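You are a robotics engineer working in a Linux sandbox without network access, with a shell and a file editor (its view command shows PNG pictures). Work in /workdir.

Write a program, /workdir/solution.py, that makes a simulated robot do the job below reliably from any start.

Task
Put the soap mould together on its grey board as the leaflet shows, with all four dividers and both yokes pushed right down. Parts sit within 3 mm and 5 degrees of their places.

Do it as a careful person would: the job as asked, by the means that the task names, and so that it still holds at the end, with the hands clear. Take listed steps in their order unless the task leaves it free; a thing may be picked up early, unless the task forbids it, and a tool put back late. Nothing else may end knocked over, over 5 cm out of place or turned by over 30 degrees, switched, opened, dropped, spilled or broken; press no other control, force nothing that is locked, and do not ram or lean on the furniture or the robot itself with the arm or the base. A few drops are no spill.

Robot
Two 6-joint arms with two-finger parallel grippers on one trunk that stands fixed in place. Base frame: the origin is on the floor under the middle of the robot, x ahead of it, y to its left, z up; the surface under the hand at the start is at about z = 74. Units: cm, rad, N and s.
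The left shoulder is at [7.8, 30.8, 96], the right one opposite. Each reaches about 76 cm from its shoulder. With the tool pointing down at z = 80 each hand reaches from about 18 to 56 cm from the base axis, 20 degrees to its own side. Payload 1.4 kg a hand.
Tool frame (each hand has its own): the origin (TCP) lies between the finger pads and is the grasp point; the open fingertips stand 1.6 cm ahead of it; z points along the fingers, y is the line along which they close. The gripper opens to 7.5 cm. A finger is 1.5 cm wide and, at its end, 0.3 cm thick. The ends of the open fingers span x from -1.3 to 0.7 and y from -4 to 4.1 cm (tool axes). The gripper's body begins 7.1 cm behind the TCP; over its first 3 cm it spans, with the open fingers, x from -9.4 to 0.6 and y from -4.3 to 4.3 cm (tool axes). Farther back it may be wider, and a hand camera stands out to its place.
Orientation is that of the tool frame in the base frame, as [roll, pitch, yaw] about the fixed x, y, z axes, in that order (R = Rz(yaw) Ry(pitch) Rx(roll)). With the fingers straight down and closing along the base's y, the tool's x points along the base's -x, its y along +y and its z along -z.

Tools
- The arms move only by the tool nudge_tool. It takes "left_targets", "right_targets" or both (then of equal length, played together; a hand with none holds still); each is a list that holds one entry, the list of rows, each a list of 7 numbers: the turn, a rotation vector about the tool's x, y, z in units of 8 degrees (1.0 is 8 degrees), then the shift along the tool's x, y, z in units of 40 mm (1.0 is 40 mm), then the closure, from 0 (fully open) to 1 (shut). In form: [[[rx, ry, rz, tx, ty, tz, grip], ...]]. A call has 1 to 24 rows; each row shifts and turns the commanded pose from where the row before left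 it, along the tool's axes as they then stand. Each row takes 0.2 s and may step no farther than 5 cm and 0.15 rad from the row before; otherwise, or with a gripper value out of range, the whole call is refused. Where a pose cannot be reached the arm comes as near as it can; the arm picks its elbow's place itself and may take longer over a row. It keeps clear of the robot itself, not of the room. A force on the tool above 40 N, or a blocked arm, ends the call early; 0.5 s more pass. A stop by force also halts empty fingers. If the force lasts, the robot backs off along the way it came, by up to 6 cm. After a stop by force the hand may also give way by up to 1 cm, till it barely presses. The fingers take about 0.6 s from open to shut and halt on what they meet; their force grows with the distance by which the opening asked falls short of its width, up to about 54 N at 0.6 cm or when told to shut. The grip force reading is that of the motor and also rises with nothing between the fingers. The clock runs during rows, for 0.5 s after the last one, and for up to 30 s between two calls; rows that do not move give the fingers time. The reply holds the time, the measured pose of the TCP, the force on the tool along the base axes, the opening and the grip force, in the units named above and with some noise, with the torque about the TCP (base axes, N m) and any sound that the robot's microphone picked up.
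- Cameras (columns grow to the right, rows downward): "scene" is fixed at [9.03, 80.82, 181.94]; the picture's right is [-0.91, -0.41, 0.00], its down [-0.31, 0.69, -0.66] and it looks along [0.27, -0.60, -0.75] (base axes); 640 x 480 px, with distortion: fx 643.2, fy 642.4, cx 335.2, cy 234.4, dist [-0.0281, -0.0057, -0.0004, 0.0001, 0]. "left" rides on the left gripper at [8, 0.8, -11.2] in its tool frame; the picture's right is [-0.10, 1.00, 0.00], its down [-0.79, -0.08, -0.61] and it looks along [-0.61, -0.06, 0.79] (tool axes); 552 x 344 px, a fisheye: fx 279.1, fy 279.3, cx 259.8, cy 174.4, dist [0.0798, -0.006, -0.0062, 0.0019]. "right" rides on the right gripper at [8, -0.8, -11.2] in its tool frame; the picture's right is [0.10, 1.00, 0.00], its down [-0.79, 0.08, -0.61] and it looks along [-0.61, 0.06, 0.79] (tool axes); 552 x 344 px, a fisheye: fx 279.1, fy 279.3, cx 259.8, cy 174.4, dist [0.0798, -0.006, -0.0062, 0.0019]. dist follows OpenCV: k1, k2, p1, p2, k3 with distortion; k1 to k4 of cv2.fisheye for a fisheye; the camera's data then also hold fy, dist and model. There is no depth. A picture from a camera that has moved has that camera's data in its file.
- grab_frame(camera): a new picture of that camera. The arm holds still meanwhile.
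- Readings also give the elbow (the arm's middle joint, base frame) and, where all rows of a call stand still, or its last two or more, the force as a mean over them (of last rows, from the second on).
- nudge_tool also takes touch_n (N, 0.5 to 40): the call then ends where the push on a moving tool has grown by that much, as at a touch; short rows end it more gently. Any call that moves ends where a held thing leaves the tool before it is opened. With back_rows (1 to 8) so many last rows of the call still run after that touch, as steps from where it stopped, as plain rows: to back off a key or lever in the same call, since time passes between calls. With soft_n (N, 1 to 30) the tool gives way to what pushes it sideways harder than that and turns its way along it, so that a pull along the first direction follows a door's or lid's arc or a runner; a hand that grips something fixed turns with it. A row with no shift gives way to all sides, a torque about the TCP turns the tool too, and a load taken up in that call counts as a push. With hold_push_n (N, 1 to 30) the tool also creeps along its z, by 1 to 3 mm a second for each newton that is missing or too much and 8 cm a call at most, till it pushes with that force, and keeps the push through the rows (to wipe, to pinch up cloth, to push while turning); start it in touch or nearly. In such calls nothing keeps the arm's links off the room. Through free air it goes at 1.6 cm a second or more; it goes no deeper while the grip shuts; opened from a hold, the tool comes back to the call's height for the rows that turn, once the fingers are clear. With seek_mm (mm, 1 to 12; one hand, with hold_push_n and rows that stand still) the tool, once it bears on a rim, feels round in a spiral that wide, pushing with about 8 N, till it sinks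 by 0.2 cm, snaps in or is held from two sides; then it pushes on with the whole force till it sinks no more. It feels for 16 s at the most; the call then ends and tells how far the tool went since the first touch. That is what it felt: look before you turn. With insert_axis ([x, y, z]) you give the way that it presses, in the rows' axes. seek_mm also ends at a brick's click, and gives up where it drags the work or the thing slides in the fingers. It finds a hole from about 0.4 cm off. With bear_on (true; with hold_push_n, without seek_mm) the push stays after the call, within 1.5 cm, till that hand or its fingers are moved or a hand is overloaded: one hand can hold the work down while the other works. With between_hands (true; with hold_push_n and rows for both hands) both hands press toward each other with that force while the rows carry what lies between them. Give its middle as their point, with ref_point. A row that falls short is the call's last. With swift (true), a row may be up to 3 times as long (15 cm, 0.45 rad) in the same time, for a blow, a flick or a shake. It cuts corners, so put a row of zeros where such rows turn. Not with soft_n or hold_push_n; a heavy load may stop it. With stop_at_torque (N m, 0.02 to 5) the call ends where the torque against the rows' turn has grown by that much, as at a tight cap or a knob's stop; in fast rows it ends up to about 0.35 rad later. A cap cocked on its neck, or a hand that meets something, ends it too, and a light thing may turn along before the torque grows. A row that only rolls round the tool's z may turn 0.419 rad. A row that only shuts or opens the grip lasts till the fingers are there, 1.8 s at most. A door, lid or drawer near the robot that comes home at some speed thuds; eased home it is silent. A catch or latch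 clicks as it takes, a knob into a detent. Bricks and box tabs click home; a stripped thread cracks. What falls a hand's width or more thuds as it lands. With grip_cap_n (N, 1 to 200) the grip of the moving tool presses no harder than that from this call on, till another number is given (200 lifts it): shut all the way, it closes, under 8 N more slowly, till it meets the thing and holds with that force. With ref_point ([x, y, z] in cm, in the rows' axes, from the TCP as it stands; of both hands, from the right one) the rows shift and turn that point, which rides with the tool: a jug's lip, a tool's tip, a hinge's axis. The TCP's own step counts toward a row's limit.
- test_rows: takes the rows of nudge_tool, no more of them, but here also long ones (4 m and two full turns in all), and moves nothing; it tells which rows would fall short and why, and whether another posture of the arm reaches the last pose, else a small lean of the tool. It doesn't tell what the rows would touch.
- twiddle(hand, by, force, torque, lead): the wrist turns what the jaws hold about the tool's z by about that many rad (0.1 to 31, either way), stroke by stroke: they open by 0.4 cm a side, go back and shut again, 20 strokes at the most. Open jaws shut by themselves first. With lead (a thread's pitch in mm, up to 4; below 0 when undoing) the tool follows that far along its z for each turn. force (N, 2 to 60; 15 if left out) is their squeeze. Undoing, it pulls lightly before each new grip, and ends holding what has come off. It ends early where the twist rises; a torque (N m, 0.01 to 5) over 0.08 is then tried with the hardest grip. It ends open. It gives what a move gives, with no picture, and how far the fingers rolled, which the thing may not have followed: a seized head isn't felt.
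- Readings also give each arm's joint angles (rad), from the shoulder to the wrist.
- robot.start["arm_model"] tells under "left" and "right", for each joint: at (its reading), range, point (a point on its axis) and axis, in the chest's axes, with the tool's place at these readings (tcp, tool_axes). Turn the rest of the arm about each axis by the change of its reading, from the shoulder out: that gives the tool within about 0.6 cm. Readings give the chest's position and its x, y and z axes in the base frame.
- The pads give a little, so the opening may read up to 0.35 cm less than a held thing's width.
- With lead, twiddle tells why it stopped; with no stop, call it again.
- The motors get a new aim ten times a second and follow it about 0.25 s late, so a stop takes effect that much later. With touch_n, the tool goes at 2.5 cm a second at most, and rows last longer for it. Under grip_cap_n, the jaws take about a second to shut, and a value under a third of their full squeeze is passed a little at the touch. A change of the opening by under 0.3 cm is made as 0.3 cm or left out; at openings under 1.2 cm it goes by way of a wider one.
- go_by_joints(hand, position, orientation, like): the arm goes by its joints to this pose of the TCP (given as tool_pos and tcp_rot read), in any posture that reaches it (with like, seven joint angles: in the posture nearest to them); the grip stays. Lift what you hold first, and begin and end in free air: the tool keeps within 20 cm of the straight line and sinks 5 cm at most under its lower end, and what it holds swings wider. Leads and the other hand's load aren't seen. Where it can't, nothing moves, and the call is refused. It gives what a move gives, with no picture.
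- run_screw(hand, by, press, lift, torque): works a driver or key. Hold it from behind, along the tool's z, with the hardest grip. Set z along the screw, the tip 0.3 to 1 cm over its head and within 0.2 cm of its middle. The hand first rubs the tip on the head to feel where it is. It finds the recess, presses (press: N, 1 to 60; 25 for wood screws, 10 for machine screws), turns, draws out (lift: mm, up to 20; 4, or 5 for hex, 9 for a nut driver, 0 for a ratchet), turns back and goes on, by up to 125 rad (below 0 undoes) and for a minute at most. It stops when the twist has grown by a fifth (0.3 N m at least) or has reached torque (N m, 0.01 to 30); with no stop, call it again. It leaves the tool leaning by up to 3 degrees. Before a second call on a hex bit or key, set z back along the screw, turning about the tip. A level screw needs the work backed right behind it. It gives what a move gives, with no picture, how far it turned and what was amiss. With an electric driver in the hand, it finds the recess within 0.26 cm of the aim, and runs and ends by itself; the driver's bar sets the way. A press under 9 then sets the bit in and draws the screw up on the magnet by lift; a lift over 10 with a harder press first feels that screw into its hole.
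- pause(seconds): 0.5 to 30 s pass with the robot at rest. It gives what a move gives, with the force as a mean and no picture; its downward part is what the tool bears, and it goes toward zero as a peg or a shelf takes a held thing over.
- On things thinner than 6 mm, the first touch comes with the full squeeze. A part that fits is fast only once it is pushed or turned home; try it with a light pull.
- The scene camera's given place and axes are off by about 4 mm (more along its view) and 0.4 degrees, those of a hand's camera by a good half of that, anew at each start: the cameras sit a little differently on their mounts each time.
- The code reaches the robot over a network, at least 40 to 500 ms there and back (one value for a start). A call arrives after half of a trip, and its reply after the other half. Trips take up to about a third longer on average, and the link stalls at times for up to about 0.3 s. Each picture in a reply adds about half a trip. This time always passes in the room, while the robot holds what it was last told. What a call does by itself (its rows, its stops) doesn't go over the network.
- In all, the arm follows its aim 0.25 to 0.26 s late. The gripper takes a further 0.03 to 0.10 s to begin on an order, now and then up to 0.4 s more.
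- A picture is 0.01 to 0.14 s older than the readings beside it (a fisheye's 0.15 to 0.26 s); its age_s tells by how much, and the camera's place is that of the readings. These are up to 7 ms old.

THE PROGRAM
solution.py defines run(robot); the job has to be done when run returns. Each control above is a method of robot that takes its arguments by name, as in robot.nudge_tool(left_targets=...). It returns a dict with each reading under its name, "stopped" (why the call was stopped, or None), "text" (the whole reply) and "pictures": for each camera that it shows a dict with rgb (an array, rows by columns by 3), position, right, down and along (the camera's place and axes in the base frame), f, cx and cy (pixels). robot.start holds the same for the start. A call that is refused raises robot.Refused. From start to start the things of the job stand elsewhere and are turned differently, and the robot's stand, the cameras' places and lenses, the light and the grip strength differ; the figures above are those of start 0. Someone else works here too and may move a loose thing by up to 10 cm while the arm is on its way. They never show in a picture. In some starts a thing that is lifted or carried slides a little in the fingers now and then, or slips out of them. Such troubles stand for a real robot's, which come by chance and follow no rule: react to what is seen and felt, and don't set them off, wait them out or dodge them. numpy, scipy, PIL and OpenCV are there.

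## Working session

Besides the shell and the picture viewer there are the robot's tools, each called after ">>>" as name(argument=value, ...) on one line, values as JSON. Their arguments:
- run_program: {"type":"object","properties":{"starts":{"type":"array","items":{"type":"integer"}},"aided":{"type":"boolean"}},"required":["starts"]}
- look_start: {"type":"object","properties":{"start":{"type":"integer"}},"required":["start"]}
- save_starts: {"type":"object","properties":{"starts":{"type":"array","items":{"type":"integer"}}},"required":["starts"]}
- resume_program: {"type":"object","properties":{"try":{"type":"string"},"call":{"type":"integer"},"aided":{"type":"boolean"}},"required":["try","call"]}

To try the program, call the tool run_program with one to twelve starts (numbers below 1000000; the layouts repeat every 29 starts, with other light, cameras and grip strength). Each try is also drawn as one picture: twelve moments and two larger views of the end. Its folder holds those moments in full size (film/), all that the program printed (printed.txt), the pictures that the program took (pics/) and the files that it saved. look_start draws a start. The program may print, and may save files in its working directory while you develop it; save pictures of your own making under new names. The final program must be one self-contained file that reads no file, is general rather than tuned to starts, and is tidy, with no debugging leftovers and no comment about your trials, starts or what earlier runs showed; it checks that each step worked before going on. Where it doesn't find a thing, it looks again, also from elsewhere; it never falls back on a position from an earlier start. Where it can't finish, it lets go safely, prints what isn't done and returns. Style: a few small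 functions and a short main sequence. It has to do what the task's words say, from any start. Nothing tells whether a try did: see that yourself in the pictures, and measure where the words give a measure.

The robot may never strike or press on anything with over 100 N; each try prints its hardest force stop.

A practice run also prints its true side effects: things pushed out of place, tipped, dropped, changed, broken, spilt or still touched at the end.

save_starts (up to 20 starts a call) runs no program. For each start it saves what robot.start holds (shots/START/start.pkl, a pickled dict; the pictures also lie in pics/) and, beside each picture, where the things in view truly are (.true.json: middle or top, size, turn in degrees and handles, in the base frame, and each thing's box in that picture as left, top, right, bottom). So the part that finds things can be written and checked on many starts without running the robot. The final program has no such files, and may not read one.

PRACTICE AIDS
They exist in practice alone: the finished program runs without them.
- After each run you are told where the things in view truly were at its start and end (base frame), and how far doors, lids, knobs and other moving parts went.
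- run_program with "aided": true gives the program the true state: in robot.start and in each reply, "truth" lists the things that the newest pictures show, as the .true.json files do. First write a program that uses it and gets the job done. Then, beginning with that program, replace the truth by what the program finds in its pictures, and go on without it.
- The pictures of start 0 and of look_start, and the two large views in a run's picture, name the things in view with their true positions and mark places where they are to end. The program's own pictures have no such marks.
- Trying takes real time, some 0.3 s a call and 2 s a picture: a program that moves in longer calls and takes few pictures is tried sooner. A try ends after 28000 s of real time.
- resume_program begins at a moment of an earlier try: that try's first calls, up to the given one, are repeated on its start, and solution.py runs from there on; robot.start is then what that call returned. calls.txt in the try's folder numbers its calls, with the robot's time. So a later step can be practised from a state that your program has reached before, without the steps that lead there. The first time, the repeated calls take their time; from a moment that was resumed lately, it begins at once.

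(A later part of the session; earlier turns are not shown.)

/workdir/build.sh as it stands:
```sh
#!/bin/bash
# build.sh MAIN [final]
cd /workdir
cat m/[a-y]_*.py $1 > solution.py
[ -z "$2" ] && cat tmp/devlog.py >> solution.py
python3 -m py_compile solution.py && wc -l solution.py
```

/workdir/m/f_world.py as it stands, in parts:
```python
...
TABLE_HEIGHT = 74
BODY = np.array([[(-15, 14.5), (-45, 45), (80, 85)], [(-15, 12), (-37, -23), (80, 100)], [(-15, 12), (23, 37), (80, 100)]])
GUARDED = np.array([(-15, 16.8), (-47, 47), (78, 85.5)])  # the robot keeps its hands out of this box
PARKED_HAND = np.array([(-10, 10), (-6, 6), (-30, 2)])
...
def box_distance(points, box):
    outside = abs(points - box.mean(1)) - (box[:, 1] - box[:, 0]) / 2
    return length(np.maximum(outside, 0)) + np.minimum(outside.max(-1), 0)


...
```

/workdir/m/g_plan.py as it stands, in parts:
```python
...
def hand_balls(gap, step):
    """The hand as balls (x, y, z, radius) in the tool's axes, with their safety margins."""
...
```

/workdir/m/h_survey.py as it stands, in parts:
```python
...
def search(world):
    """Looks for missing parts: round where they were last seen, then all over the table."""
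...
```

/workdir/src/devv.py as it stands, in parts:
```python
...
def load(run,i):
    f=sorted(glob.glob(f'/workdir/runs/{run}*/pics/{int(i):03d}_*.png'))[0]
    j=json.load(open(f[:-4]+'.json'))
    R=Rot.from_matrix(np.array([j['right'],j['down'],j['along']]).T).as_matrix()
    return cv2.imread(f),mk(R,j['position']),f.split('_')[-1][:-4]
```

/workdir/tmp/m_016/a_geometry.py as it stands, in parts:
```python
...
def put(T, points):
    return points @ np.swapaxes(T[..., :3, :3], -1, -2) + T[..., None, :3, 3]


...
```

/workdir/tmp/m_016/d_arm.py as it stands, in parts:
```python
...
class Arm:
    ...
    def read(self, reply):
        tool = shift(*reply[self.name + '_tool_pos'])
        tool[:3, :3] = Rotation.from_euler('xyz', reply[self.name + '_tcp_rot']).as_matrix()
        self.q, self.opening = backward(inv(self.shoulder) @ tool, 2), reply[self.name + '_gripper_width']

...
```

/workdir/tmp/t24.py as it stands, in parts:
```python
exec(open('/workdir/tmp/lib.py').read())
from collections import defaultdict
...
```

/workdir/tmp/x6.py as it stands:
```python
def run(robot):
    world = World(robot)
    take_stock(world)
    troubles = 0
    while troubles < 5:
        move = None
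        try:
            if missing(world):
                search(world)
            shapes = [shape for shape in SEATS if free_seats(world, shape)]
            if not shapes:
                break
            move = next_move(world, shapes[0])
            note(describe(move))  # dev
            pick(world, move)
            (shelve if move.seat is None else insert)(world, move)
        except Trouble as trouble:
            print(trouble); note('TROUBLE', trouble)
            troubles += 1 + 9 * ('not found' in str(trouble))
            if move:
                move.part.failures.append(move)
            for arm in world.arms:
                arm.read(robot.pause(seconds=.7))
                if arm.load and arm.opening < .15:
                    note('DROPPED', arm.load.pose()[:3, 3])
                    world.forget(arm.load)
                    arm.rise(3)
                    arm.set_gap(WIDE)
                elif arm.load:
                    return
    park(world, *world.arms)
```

```bash
cd /workdir; cat > tmp/t16.py <<'E'
exec(open('/workdir/tmp/lib.py').read())
import re
P=pickle.load(open('runs/019_start6/probe.pkl','rb')); D={}; b=hand_balls(3.4,1.5)
for x,z,yaw,tip,poses,text in P:
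    m=re.search(r"\(row (\d+): ([^;]*); short by ([\d.]+)",text); D[x,z,yaw,tip]='   none    '
    if m:
        T=poses[int(m[1])].copy(); T[1,3]-=float(m[3]); c=put(T,b[:,:3]); r=box_distance(c,GUARDED)-b[:,3]; r2=box_distance(c,BODY[1])-b[:,3]
        D[x,z,yaw,tip]='%.1f(%4.1f,%4.1f)'%(T[1,3],r.min(),r2.min()) if 'body' in m[2] else '%.0f %s'%(T[1,3],m[2][8:16])
for x,z in product((6,12,16),(77,82,87,92)):
    print(x,z,' | '.join(' '.join(D[x,z,yaw,tip] for tip in (0,20)) for yaw in (-150,-90,-30,20)))
E
python3 tmp/t16.py
```

```text
6 77 -47.3(-3.5, 3.8) -60 at its e | -49.4( 0.6, 1.6) -59 at its e | -47.4(-3.5, 3.8) -57 at its e | -50.5(-2.3, 5.5) -56 at its e
6 82 -46.8(-2.4, 3.3) -60 at its e | -46.9(-0.8,-0.9) -59 at its e | -46.8(-2.4, 3.1) -57 at its e | -48.5(-2.1, 3.6) -56 at its e
6 87 -45.5(-0.2, 2.0) -60 at its e | -46.5(-0.2,-1.3) -59 at its e | -45.5(-0.2, 1.9) -57 at its e | -45.5(-0.2, 0.6) -56 at its e
6 92    none     -60 at its e | -43.2( 4.8, 1.1) -59 at its e |    none     -57 at its e | -41.5( 4.8,-1.8) -56 at its e
12 77 -47.2(-3.5, 5.5) -60 at its e | -44.4(-3.3,-2.5) -59 at its e | -47.5(-3.4, 3.9) -57 at its e | -49.4(-2.6, 6.4) -56 at its e
12 82 -46.8(-2.4, 5.1) -60 at its e | -45.1(-2.5,-2.5) -59 at its e | -46.8(-2.4, 3.1) -57 at its e | -48.6(-2.0, 5.6) -56 at its e
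12 87 -45.5(-0.2, 3.8) -60 at its e | -44.1(-0.2,-2.5) -59 at its e | -45.5(-0.2, 1.9) -57 at its e | -45.5(-0.2, 2.9) -56 at its e
12 92    none     -60 at its e |    none     -59 at its e |    none     -57 at its e |    none     -56 at its e
16 77 -47.2(-2.6, 5.8) -60 at its e | -44.1(-3.5, 1.5) -59 at its e | -45.2(-2.3, 1.6) -57 at its e | -48.1(-2.5, 6.5) -56 at its e
16 82 -46.8(-2.2, 5.4) -60 at its e | -44.1(-2.5, 1.5) -59 at its e | -45.1(-0.5, 1.5) -57 at its e | -46.9(-2.2, 5.4) -56 at its e
16 87 -45.5(-0.2, 4.2) -60 at its e | -44.1(-0.2, 1.5) -59 at its e | -45.3(-0.2, 1.6) -57 at its e | -45.5(-0.2, 4.2) -56 at its e
16 92    none     -60 at its e |    none     -59 at its e |    none     -57 at its e |    none     -56 at its e
```

```bash
cd /workdir; sed -i 's/(-15, 14.5), (-45, 45), (80, 85)/(-15, 14.5), (-42, 42), (80, 85)/; s/(-47, 47), (78, 85.5)/(-43.8, 43.8), (78, 85.5)/' m/f_world.py; python3 tmp/t10.py 6 23 | sed 's/shallow/sh/g'; ./build.sh tmp/x6.py
```

```text
6 [0.2 0.3] sR9.0/10 c4|sR9.0/0 c1|eR4.8/0 t-20 c4|no way to bring a end to its place|yR6.0/0 c1|yR5.0/25 t20 sh c12 6
23 [0.2 0.5] sR9.0/5 c1|sR9.0/0 c1|eR4.8/5 t-10 c3|eR4.8/0 c1|yR5.0/30 c9|yR6.0/0 sh c4 5
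1370 solution.py
```

>>> run_program(starts=[29,30,31,32,34,35,38,40,42,46,52,55], aided=true)

```text
start 29: the program ran to its end; ended at 1058 s after 621 calls; force stops 0; side effects: none; picture: runs/020_start29/film.png
truly, at the start (base frame, cm): mould side middle [46.1, 12.3, 76.8], turned 2.0 degrees; mould end middle [45.9, -23.4, 76.7], turned 84.0 degrees; yoke middle [44.7, 33.8, 75.5], turned -57.0 degrees; mould side middle [63.6, 22.4, 76.8], turned 8.0 degrees; mould end middle [43.5, -34.4, 76.7], turned -176.0 degrees; yoke middle [36.7, -6.4, 75.5], turned 19.0 degrees; long divider middle [57.0, -28.3, 76.9], turned 0.0 degrees; cross divider middle [57.0, -32.1, 76.9], turned -90.0 degrees; cross divider middle [57.0, -35.9, 76.9], turned -90.0 degrees; cross divider middle [57.0, -39.7, 76.9], turned -90.0 degrees; red coupling middle [35.7, 43.9, 74.9], turned 180.0 degrees; yellow coupling middle [40.7, 43.9, 74.9], turned 180.0 degrees; green coupling middle [45.7, 43.9, 74.9], turned 180.0 degrees; blue coupling middle [50.3, 43.9, 74.9], turned -180.0 degrees; scent can middle [63.7, 38.0, 83.0], turned -90.0 degrees; colour can middle [63.7, 51.0, 83.0], turned -90.0 degrees
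truly, at the end (base frame, cm): mould side middle [43.7, -6.9, 78.2], turned 90.0 degrees; mould end middle [50.6, 2.9, 78.1], turned 90.0 degrees; yoke middle [50.5, 5.2, 80.2], turned -90.0 degrees; mould side middle [57.4, -7.0, 78.2], turned -90.0 degrees; mould end middle [50.6, -16.7, 78.1], turned -90.0 degrees; yoke middle [50.6, -19.1, 80.2], turned -90.0 degrees; long divider middle [50.6, -7.0, 78.5], turned 90.0 degrees; cross divider middle [50.6, -11.4, 78.5], turned -89.0 degrees; cross divider middle [50.6, -6.9, 78.5], turned -90.0 degrees; cross divider middle [50.6, -2.4, 78.5], turned -90.0 degrees; red coupling middle [35.7, 43.9, 74.9], turned 180.0 degrees; yellow coupling middle [40.7, 43.9, 74.9], turned 180.0 degrees; green coupling middle [45.7, 43.9, 74.9], turned 180.0 degrees; blue coupling middle [50.3, 43.9, 74.9], turned -180.0 degrees; scent can middle [63.7, 38.0, 83.0], turned -90.0 degrees
a end is not where it was
a end is not where it was
calls 621 pictures 151 cpu 146

start 30: the program ran to its end; ended at 1391 s after 718 calls; force stops 0; side effects: none; picture: runs/020_start30/film.png
truly, at the start (base frame, cm): mould side middle [46.1, 13.1, 76.8], turned 6.0 degrees; mould end middle [41.0, -40.5, 76.7], turned 84.0 degrees; yoke middle [43.2, 18.3, 75.5], turned -89.0 degrees; mould side middle [62.1, 25.0, 76.8], turned 6.0 degrees; mould end middle [35.3, -26.7, 76.7], turned 152.0 degrees; yoke middle [35.5, 0.3, 75.5], turned -16.0 degrees; long divider middle [57.0, -28.3, 76.9], turned 0.0 degrees; cross divider middle [57.0, -32.1, 76.9], turned -90.0 degrees; cross divider middle [57.0, -35.9, 76.9], turned -90.0 degrees; cross divider middle [57.0, -39.7, 76.9], turned -90.0 degrees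; red coupling middle [35.7, 43.9, 74.9], turned 180.0 degrees; yellow coupling middle [40.7, 43.9, 74.9], turned 180.0 degrees; green coupling middle [45.7, 43.9, 74.9], turned 180.0 degrees; blue coupling middle [50.3, 43.9, 74.9], turned -180.0 degrees; scent can middle [63.7, 38.0, 83.0], turned -90.0 degrees; colour can middle [63.7, 51.0, 83.0], turned -90.0 degrees
truly, at the end (base frame, cm): mould side middle [43.6, -6.9, 78.2], turned 90.0 degrees; mould end middle [50.5, 2.9, 78.1], turned 90.0 degrees; yoke middle [50.5, 5.3, 80.2], turned -90.0 degrees; mould side middle [57.3, -6.9, 78.2], turned -90.0 degrees; mould end middle [50.5, -16.8, 78.1], turned -90.0 degrees; yoke middle [50.5, -19.1, 80.2], turned -90.0 degrees; long divider middle [50.5, -6.8, 78.5], turned 90.0 degrees; cross divider middle [50.6, -11.3, 78.5], turned -90.0 degrees; cross divider middle [50.5, -6.9, 78.5], turned -90.0 degrees; cross divider middle [50.5, -2.3, 78.5], turned -90.0 degrees; red coupling middle [35.7, 43.9, 74.9], turned 180.0 degrees; yellow coupling middle [40.7, 43.9, 74.9], turned 180.0 degrees; green coupling middle [45.7, 43.9, 74.9], turned 180.0 degrees; blue coupling middle [50.3, 43.9, 74.9], turned -180.0 degrees; scent can middle [63.7, 38.0, 83.0], turned -90.0 degrees
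a end is not where it was
a end is not where it was
calls 718 pictures 174 cpu 140

start 31: the program ran to its end; ended at 1276 s after 790 calls; force stops 0; side effects: none; picture: runs/020_start31/film.png
truly, at the start (base frame, cm): mould side middle [46.6, 33.4, 76.8], turned -7.0 degrees; mould end middle [31.0, -30.7, 76.7], turned -164.0 degrees; yoke middle [44.5, 28.5, 75.5], turned -90.0 degrees; mould side middle [42.2, 19.6, 76.8], turned -160.0 degrees; mould end middle [38.2, -34.5, 76.7], turned 13.0 degrees; yoke middle [32.8, -1.7, 75.5], turned 0.0 degrees; long divider middle [52.0, -23.3, 76.9], turned 0.0 degrees; cross divider middle [52.0, -27.1, 76.9], turned -90.0 degrees; cross divider middle [52.0, -30.9, 76.9], turned -90.0 degrees; cross divider middle [52.0, -34.7, 76.9], turned -90.0 degrees; leaflet middle [67.6, 0.0, 88.7], turned -90.0 degrees
truly, at the end (base frame, cm): mould side middle [52.4, -1.9, 78.2], turned -90.0 degrees; mould end middle [45.5, -11.8, 78.1], turned -90.0 degrees; yoke middle [45.5, 10.2, 80.2], turned -90.0 degrees; mould side middle [38.7, -2.0, 78.2], turned 90.0 degrees; mould end middle [45.5, 7.8, 78.1], turned 90.0 degrees; yoke middle [45.5, -14.2, 80.2], turned -89.0 degrees; long divider middle [45.4, -2.0, 78.5], turned 90.0 degrees; cross divider middle [45.5, -6.4, 78.5], turned -89.0 degrees; cross divider middle [45.5, 2.6, 78.5], turned -89.0 degrees; cross divider middle [45.5, -1.9, 78.5], turned -90.0 degrees; red coupling middle [30.7, 48.9, 74.9], turned 180.0 degrees; yellow coupling middle [35.7, 48.9, 74.9], turned 180.0 degrees; green coupling middle [40.7, 48.9, 74.9], turned 180.0 degrees; blue coupling middle [45.3, 48.9, 74.9], turned -180.0 degrees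; scent can middle [58.7, 43.0, 83.0], turned -90.0 degrees; colour can middle [58.7, 56.0, 83.0], turned -90.0 degrees
a end is not where it was
a end is not where it was
calls 790 pictures 184 cpu 147

start 32: the program ran to its end; ended at 159 s after 96 calls; force stops 0; side effects: sm side0 is still touched; picture: runs/020_start32/film.png
truly, at the start (base frame, cm): mould side middle [37.7, 14.3, 76.8], turned -2.0 degrees; mould end middle [24.0, -38.6, 76.7], turned -159.0 degrees; yoke middle [44.7, 32.0, 75.5], turned 176.0 degrees; mould side middle [40.5, 18.5, 76.8], turned 180.0 degrees; mould end middle [34.2, -34.9, 76.7], turned -11.0 degrees; yoke middle [27.2, -14.7, 75.5], turned 7.0 degrees; long divider middle [47.0, -28.3, 76.9], turned 0.0 degrees; cross divider middle [47.0, -32.1, 76.9], turned -90.0 degrees; cross divider middle [47.0, -35.9, 76.9], turned -90.0 degrees; cross divider middle [47.0, -39.7, 76.9], turned -90.0 degrees; leaflet middle [62.6, -5.0, 88.7], turned -90.0 degrees; red coupling middle [25.7, 43.9, 74.9], turned 180.0 degrees; yellow coupling middle [30.7, 43.9, 74.9], turned 180.0 degrees; scent can middle [53.7, 38.0, 83.0], turned -90.0 degrees; green coupling middle [35.7, 43.9, 74.9], turned 180.0 degrees
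truly, at the end (base frame, cm): mould side middle [47.3, -7.1, 79.9], turned -90.0 degrees; mould end middle [24.0, -38.6, 76.7], turned -159.0 degrees; yoke middle [44.7, 32.0, 75.5], turned 176.0 degrees; mould side middle [40.5, 18.5, 76.8], turned 180.0 degrees; mould end middle [34.2, -34.9, 76.7], turned -11.0 degrees; yoke middle [27.2, -14.7, 75.5], turned 7.0 degrees; long divider middle [47.0, -28.3, 76.9], turned 0.0 degrees; cross divider middle [47.0, -32.1, 76.9], turned -90.0 degrees; cross divider middle [47.0, -35.9, 76.9], turned -90.0 degrees; cross divider middle [47.0, -39.7, 76.9], turned -90.0 degrees; leaflet middle [62.6, -5.0, 88.7], turned -90.0 degrees; scent can middle [53.7, 38.0, 83.0], turned -90.0 degrees
the left arm does not reach
calls 96 pictures 24 cpu 26

start 34: the program ran to its end; ended at 1019 s after 632 calls; force stops 0; side effects: none; picture: runs/020_start34/film.png
truly, at the start (base frame, cm): mould side middle [45.3, 13.2, 76.8], turned 8.0 degrees; mould end middle [43.2, -28.8, 76.7], turned 171.0 degrees; yoke middle [48.2, 25.8, 75.5], turned -86.0 degrees; mould side middle [50.5, 18.5, 76.8], turned 180.0 degrees; mould end middle [35.1, -32.9, 76.7], turned -177.0 degrees; yoke middle [35.3, -14.9, 75.5], turned -152.0 degrees; long divider middle [57.0, -28.3, 76.9], turned 0.0 degrees; cross divider middle [57.0, -32.1, 76.9], turned -90.0 degrees; cross divider middle [57.0, -35.9, 76.9], turned -90.0 degrees; cross divider middle [57.0, -39.7, 76.9], turned -90.0 degrees; red coupling middle [35.7, 43.9, 74.9], turned 180.0 degrees; yellow coupling middle [40.7, 43.9, 74.9], turned 180.0 degrees; leaflet middle [72.6, -5.0, 88.7], turned -90.0 degrees; green coupling middle [45.7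, 43.9, 74.9], turned 180.0 degrees
truly, at the end (base frame, cm): mould side middle [57.3, -7.0, 78.2], turned -90.0 degrees; mould end middle [50.5, 2.8, 78.1], turned 90.0 degrees; yoke middle [50.5, 5.2, 80.2], turned -90.0 degrees; mould side middle [43.6, -7.0, 78.2], turned 90.0 degrees; mould end middle [50.5, -16.8, 78.1], turned -90.0 degrees; yoke middle [50.5, -19.2, 80.2], turned -90.0 degrees; long divider middle [50.5, -7.1, 78.5], turned 90.0 degrees; cross divider middle [50.6, -11.5, 78.5], turned -90.0 degrees; cross divider middle [50.5, -7.0, 78.5], turned -90.0 degrees; cross divider middle [50.5, -2.5, 78.5], turned -90.0 degrees; red coupling middle [35.7, 43.9, 74.9], turned 180.0 degrees; yellow coupling middle [40.7, 43.9, 74.9], turned 180.0 degrees; green coupling middle [45.7, 43.9, 74.9], turned 180.0 degrees; blue coupling middle [50.3, 43.9, 74.9], turned -180.0 degrees; scent can middle [63.7, 38.0, 83.0], turned -90.0 degrees
a end is not where it was
a end is not where it was
a cross divider is not where it was
calls 632 pictures 158 cpu 149

start 35: the program ran to its end; ended at 915 s after 561 calls; force stops 0; side effects: none; picture: runs/020_start35/film.png
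truly, at the start (base frame, cm): mould side middle [52.3, -17.3, 76.8], turned -44.0 degrees; mould end middle [11.5, -61.2, 76.7], turned -142.0 degrees; yoke middle [67.2, -11.0, 75.5], turned -36.0 degrees; mould side middle [55.9, -15.6, 76.8], turned 135.0 degrees; mould end middle [9.3, -48.3, 76.7], turned 60.0 degrees; yoke middle [32.9, -15.7, 75.5], turned 148.0 degrees; long divider middle [27.4, -53.3, 76.9], turned -45.0 degrees; cross divider middle [24.7, -55.9, 76.9], turned -135.0 degrees; cross divider middle [22.0, -58.6, 76.9], turned -135.0 degrees; cross divider middle [19.3, -61.3, 76.9], turned -135.0 degrees; leaflet middle [54.9, -48.3, 88.7], turned -136.0 degrees
truly, at the end (base frame, cm): mould side middle [33.0, -28.7, 78.2], turned 45.0 degrees; mould end middle [30.9, -40.5, 78.1], turned -135.0 degrees; yoke middle [46.5, -24.9, 80.2], turned -135.0 degrees; mould side middle [42.7, -38.4, 78.2], turned -135.0 degrees; mould end middle [44.8, -26.6, 78.1], turned 45.0 degrees; yoke middle [29.3, -42.2, 80.2], turned 45.0 degrees; long divider middle [37.9, -33.5, 78.5], turned 45.0 degrees; cross divider middle [41.1, -30.3, 78.5], turned -135.0 degrees; cross divider middle [34.8, -36.6, 78.5], turned -135.0 degrees; cross divider middle [37.9, -33.6, 78.5], turned -135.0 degrees; leaflet middle [54.9, -48.3, 88.7], turned -136.0 degrees
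a end is not where it was
a end is not where it was
the right arm was stopped
calls 561 pictures 142 cpu 131

start 38: the program ran to its end; ended at 162 s after 79 calls; force stops 0; side effects: sm side0 is still touched; picture: runs/020_start38/film.png
truly, at the start (base frame, cm): mould side middle [43.6, 18.1, 76.8], turned -4.0 degrees; mould end middle [34.1, -27.5, 76.7], turned 151.0 degrees; yoke middle [37.9, 32.5, 75.5], turned 89.0 degrees; mould side middle [44.4, 22.6, 76.8], turned 180.0 degrees; mould end middle [56.2, -40.5, 76.7], turned 87.0 degrees; yoke middle [30.7, -1.1, 75.5], turned 14.0 degrees; long divider middle [52.0, -23.3, 76.9], turned 0.0 degrees; cross divider middle [52.0, -27.1, 76.9], turned -90.0 degrees; cross divider middle [52.0, -30.9, 76.9], turned -90.0 degrees; cross divider middle [52.0, -34.7, 76.9], turned -90.0 degrees; leaflet middle [67.7, 0.4, 88.7], turned -89.0 degrees
truly, at the end (base frame, cm): mould side middle [52.5, -2.2, 79.6], turned -90.0 degrees; mould end middle [34.1, -27.5, 76.7], turned 151.0 degrees; yoke middle [37.9, 32.5, 75.5], turned 89.0 degrees; mould side middle [44.4, 22.6, 76.8], turned 180.0 degrees; mould end middle [56.2, -40.5, 76.7], turned 87.0 degrees; yoke middle [30.7, -1.1, 75.5], turned 14.0 degrees; long divider middle [52.0, -23.3, 76.9], turned 0.0 degrees; cross divider middle [52.0, -27.1, 76.9], turned -90.0 degrees; cross divider middle [52.0, -30.9, 76.9], turned -90.0 degrees; cross divider middle [52.0, -34.7, 76.9], turned -90.0 degrees; leaflet middle [67.7, 0.4, 88.7], turned -89.0 degrees; scent can middle [58.7, 43.0, 83.0], turned -90.0 degrees
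the left arm does not reach
calls 79 pictures 21 cpu 26

start 40: the program did not end by itself; ended at 592 s after 319 calls; force stops 0; side effects: none; picture: runs/020_start40/film.png
truly, at the start (base frame, cm): mould side middle [34.4, 16.1, 76.8], turned 169.0 degrees; mould end middle [26.2, -33.8, 76.7], turned -3.0 degrees; yoke middle [31.4, 35.6, 75.5], turned -102.0 degrees; mould side middle [31.0, 25.3, 76.8], turned 179.0 degrees; mould end middle [32.5, -34.5, 76.7], turned -13.0 degrees; yoke middle [21.0, -5.4, 75.5], turned -25.0 degrees; long divider middle [42.0, -23.3, 76.9], turned 0.0 degrees; cross divider middle [42.0, -27.1, 76.9], turned -90.0 degrees; cross divider middle [42.0, -30.9, 76.9], turned -90.0 degrees; cross divider middle [42.0, -34.7, 76.9], turned -90.0 degrees; leaflet middle [57.6, 0.0, 88.7], turned -90.0 degrees
truly, at the end (base frame, cm): mould side middle [42.3, -2.0, 78.2], turned -90.0 degrees; mould end middle [35.5, 7.8, 78.1], turned 90.0 degrees; yoke middle [31.4, 35.6, 75.5], turned -102.0 degrees; mould side middle [28.6, -2.0, 78.2], turned 90.0 degrees; mould end middle [35.4, -11.8, 78.1], turned -90.0 degrees; yoke middle [21.0, -5.4, 75.5], turned -25.0 degrees; long divider middle [42.0, -23.3, 76.9], turned 0.0 degrees; cross divider middle [42.0, -27.1, 76.9], turned -90.0 degrees; cross divider middle [42.0, -30.9, 76.9], turned -90.0 degrees; cross divider middle [42.0, -34.7, 76.9], turned -90.0 degrees; leaflet middle [57.6, 0.0, 88.7], turned -90.0 degrees; yellow coupling middle [25.7, 48.9, 74.9], turned 180.0 degrees; red coupling middle [20.7, 48.9, 74.9], turned 180.0 degrees; green coupling middle [30.7, 48.9, 74.9], turned 180.0 degrees; blue coupling middle [35.3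, 48.9, 74.9], turned -180.0 degrees; scent can middle [48.7, 43.0, 83.0], turned -90.0 degrees
a end is not where it was
a end is not where it was

start 42: the program ran to its end; ended at 181 s after 109 calls; force stops 0; side effects: sm side0 is still touched; picture: runs/020_start42/film.png
truly, at the start (base frame, cm): mould side middle [50.3, 14.7, 76.8], turned -1.0 degrees; mould end middle [34.7, -27.9, 76.7], turned 160.0 degrees; yoke middle [41.5, 30.9, 75.5], turned -127.0 degrees; mould side middle [50.5, 18.5, 76.8], turned 180.0 degrees; mould end middle [45.8, -39.1, 76.7], turned 4.0 degrees; yoke middle [34.6, -8.2, 75.5], turned -158.0 degrees; long divider middle [57.0, -28.3, 76.9], turned 0.0 degrees; cross divider middle [57.0, -32.1, 76.9], turned -90.0 degrees; cross divider middle [57.0, -35.9, 76.9], turned -90.0 degrees; cross divider middle [57.0, -39.7, 76.9], turned -90.0 degrees; red coupling middle [35.7, 43.9, 74.9], turned 180.0 degrees; yellow coupling middle [40.7, 43.9, 74.9], turned 180.0 degrees; green coupling middle [45.7, 43.9, 74.9], turned 180.0 degrees; leaflet middle [72.6, -5.0, 88.7], turned -90.0 degrees; blue coupling middle [50.3, 43.9, 74.9], turned -180.0 degrees; scent can middle [63.7, 38.0, 83.0], turned -90.0 degrees
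truly, at the end (base frame, cm): mould side middle [57.6, -7.2, 79.3], turned -90.0 degrees; mould end middle [34.7, -27.9, 76.7], turned 160.0 degrees; yoke middle [41.5, 30.9, 75.5], turned -127.0 degrees; mould side middle [50.5, 18.5, 76.8], turned 180.0 degrees; mould end middle [45.8, -39.1, 76.7], turned 4.0 degrees; yoke middle [34.6, -8.2, 75.5], turned -158.0 degrees; long divider middle [57.0, -28.3, 76.9], turned 0.0 degrees; cross divider middle [57.0, -32.1, 76.9], turned -90.0 degrees; cross divider middle [57.0, -35.9, 76.9], turned -90.0 degrees; cross divider middle [57.0, -39.7, 76.9], turned -90.0 degrees; leaflet middle [72.6, -5.0, 88.7], turned -90.0 degrees; scent can middle [63.7, 38.0, 83.0], turned -90.0 degrees; blue coupling middle [50.3, 43.9, 74.9], turned -180.0 degrees
the left arm does not reach
calls 109 pictures 27 cpu 30

start 46: the program ran to its end; ended at 930 s after 568 calls; force stops 0; side effects: none; picture: runs/020_start46/film.png
truly, at the start (base frame, cm): mould side middle [41.0, 15.9, 76.8], turned 9.0 degrees; mould end middle [31.5, -26.4, 76.7], turned -29.0 degrees; yoke middle [45.1, 31.6, 75.5], turned -110.0 degrees; mould side middle [41.3, 23.4, 76.8], turned 180.0 degrees; mould end middle [40.8, -34.4, 76.7], turned 158.0 degrees; yoke middle [32.1, 0.0, 75.5], turned -10.0 degrees; long divider middle [52.0, -23.3, 76.9], turned 0.0 degrees; cross divider middle [52.0, -27.1, 76.9], turned -90.0 degrees; cross divider middle [52.0, -30.9, 76.9], turned -90.0 degrees; cross divider middle [52.0, -34.7, 76.9], turned -90.0 degrees; leaflet middle [68.1, 0.7, 88.7], turned -89.0 degrees
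truly, at the end (base frame, cm): mould side middle [52.4, -2.0, 78.2], turned -90.0 degrees; mould end middle [45.5, -11.7, 78.1], turned -90.0 degrees; yoke middle [45.6, 10.2, 80.2], turned -90.0 degrees; mould side middle [38.7, -2.0, 78.2], turned 90.0 degrees; mould end middle [45.5, 7.8, 78.1], turned 90.0 degrees; yoke middle [45.5, -14.1, 80.2], turned -90.0 degrees; long divider middle [45.5, -2.0, 78.5], turned 90.0 degrees; cross divider middle [45.5, -6.4, 78.5], turned -90.0 degrees; cross divider middle [45.5, -1.9, 78.5], turned -90.0 degrees; cross divider middle [45.5, 2.6, 78.5], turned -90.0 degrees; red coupling middle [30.7, 48.9, 74.9], turned 180.0 degrees; yellow coupling middle [35.7, 48.9, 74.9], turned 180.0 degrees; green coupling middle [40.7, 48.9, 74.9], turned 180.0 degrees; blue coupling middle [45.3, 48.9, 74.9], turned -180.0 degrees; scent can middle [58.7, 43.0, 83.0], turned -90.0 degrees; colour can middle [58.7, 56.0, 83.0], turned -90.0 degrees
a end is not where it was
a side is not where it was
calls 568 pictures 140 cpu 132

start 52: the program ran to its end; ended at 840 s after 523 calls; force stops 0; side effects: none; picture: runs/020_start52/film.png
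truly, at the start (base frame, cm): mould side middle [53.6, -22.0, 76.8], turned -38.0 degrees; mould end middle [19.2, -50.6, 76.7], turned 137.0 degrees; yoke middle [67.7, -11.1, 75.5], turned 129.0 degrees; mould side middle [57.4, -18.7, 76.8], turned 136.0 degrees; mould end middle [9.1, -56.4, 76.7], turned -152.0 degrees; yoke middle [26.7, -32.1, 75.5], turned -37.0 degrees; long divider middle [30.9, -56.8, 76.9], turned -45.0 degrees; cross divider middle [28.2, -59.5, 76.9], turned -135.0 degrees; cross divider middle [25.5, -62.2, 76.9], turned -135.0 degrees; cross divider middle [22.8, -64.8, 76.9], turned -135.0 degrees; leaflet middle [58.4, -51.3, 88.7], turned -135.0 degrees
truly, at the end (base frame, cm): mould side middle [36.5, -32.3, 78.2], turned 45.0 degrees; mould end middle [48.1, -30.2, 78.1], turned 45.0 degrees; yoke middle [50.0, -28.5, 80.2], turned 45.0 degrees; mould side middle [46.2, -42.0, 78.2], turned -135.0 degrees; mould end middle [34.4, -44.1, 78.1], turned -135.0 degrees; yoke middle [32.7, -45.8, 80.2], turned -135.0 degrees; long divider middle [41.3, -37.2, 78.5], turned 45.0 degrees; cross divider middle [38.2, -40.3, 78.5], turned -135.0 degrees; cross divider middle [41.2, -37.2, 78.5], turned -135.0 degrees; cross divider middle [44.4, -34.0, 78.5], turned -135.0 degrees; leaflet middle [58.4, -51.3, 88.7], turned -135.0 degrees
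a end is not where it was
calls 523 pictures 129 cpu 94

start 55: the program ran to its end; ended at 222 s after 125 calls; force stops 0; side effects: sm side1 is still touched; picture: runs/020_start55/film.png
truly, at the start (base frame, cm): mould side middle [31.0, 11.9, 76.8], turned 6.0 degrees; mould end middle [38.7, -44.3, 76.7], turned 92.0 degrees; yoke middle [33.0, 24.7, 75.5], turned -96.0 degrees; mould side middle [31.5, 17.5, 76.8], turned 1.0 degrees; mould end middle [21.6, -28.5, 76.7], turned -8.0 degrees; yoke middle [20.9, -5.0, 75.5], turned -19.0 degrees; long divider middle [42.0, -28.3, 76.9], turned 0.0 degrees; cross divider middle [42.0, -32.1, 76.9], turned -90.0 degrees; cross divider middle [42.0, -35.9, 76.9], turned -90.0 degrees; cross divider middle [42.0, -39.7, 76.9], turned -90.0 degrees; leaflet middle [55.2, -0.2, 88.7], turned -88.0 degrees; scent can middle [48.7, 38.0, 83.0], turned -90.0 degrees
truly, at the end (base frame, cm): mould side middle [31.0, 11.9, 76.8], turned 6.0 degrees; mould end middle [38.7, -44.3, 76.7], turned 92.0 degrees; yoke middle [33.0, 24.7, 75.5], turned -96.0 degrees; mould side middle [42.2, -7.1, 79.8], turned -90.0 degrees; mould end middle [21.6, -28.5, 76.7], turned -8.0 degrees; yoke middle [20.9, -5.0, 75.5], turned -19.0 degrees; long divider middle [42.0, -28.3, 76.9], turned 0.0 degrees; cross divider middle [42.0, -32.1, 76.9], turned -90.0 degrees; cross divider middle [42.0, -35.9, 76.9], turned -90.0 degrees; cross divider middle [42.0, -39.7, 76.9], turned -90.0 degrees; leaflet middle [55.2, -0.2, 88.7], turned -88.0 degrees; scent can middle [48.7, 38.0, 83.0], turned -90.0 degrees
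the left arm does not reach
calls 125 pictures 31 cpu 28
```

```bash
cd /workdir; ls; wc -l m/*.py tmp/x6.py tmp/devlog.py; cat build.sh; ls runs | tail -30
```

```text
__pycache__
build.sh
m
pics
runs
shots
solution.py
src
start0
tmp
  172 m/a_geometry.py
  129 m/b_vision.py
   96 m/c_belief.py
  120 m/d_arm.py
  147 m/e_search.py
   90 m/f_world.py
  101 m/g_plan.py
  123 m/h_survey.py
   96 m/i_choice.py
   89 m/j_pick.py
  122 m/k_insert.py
   31 tmp/x6.py
   54 tmp/devlog.py
 1370 total
#!/bin/bash
# build.sh MAIN [final]
cd /workdir
cat m/[a-y]_*.py $1 > solution.py
[ -z "$2" ] && cat tmp/devlog.py >> solution.py
python3 -m py_compile solution.py && wc -l solution.py
012_start19
012_start20
012_start21
012_start22
012_start27
013_start11
013_start14
013_start8
014_start11
014_start14
015_start11
015_start14
016_start11
016_start14
016_start8
017_start11
018_start14
019_start6
020_start29
020_start30
020_start31
020_start32
020_start34
020_start35
020_start38
020_start40
020_start42
020_start46
020_start52
020_start55
```

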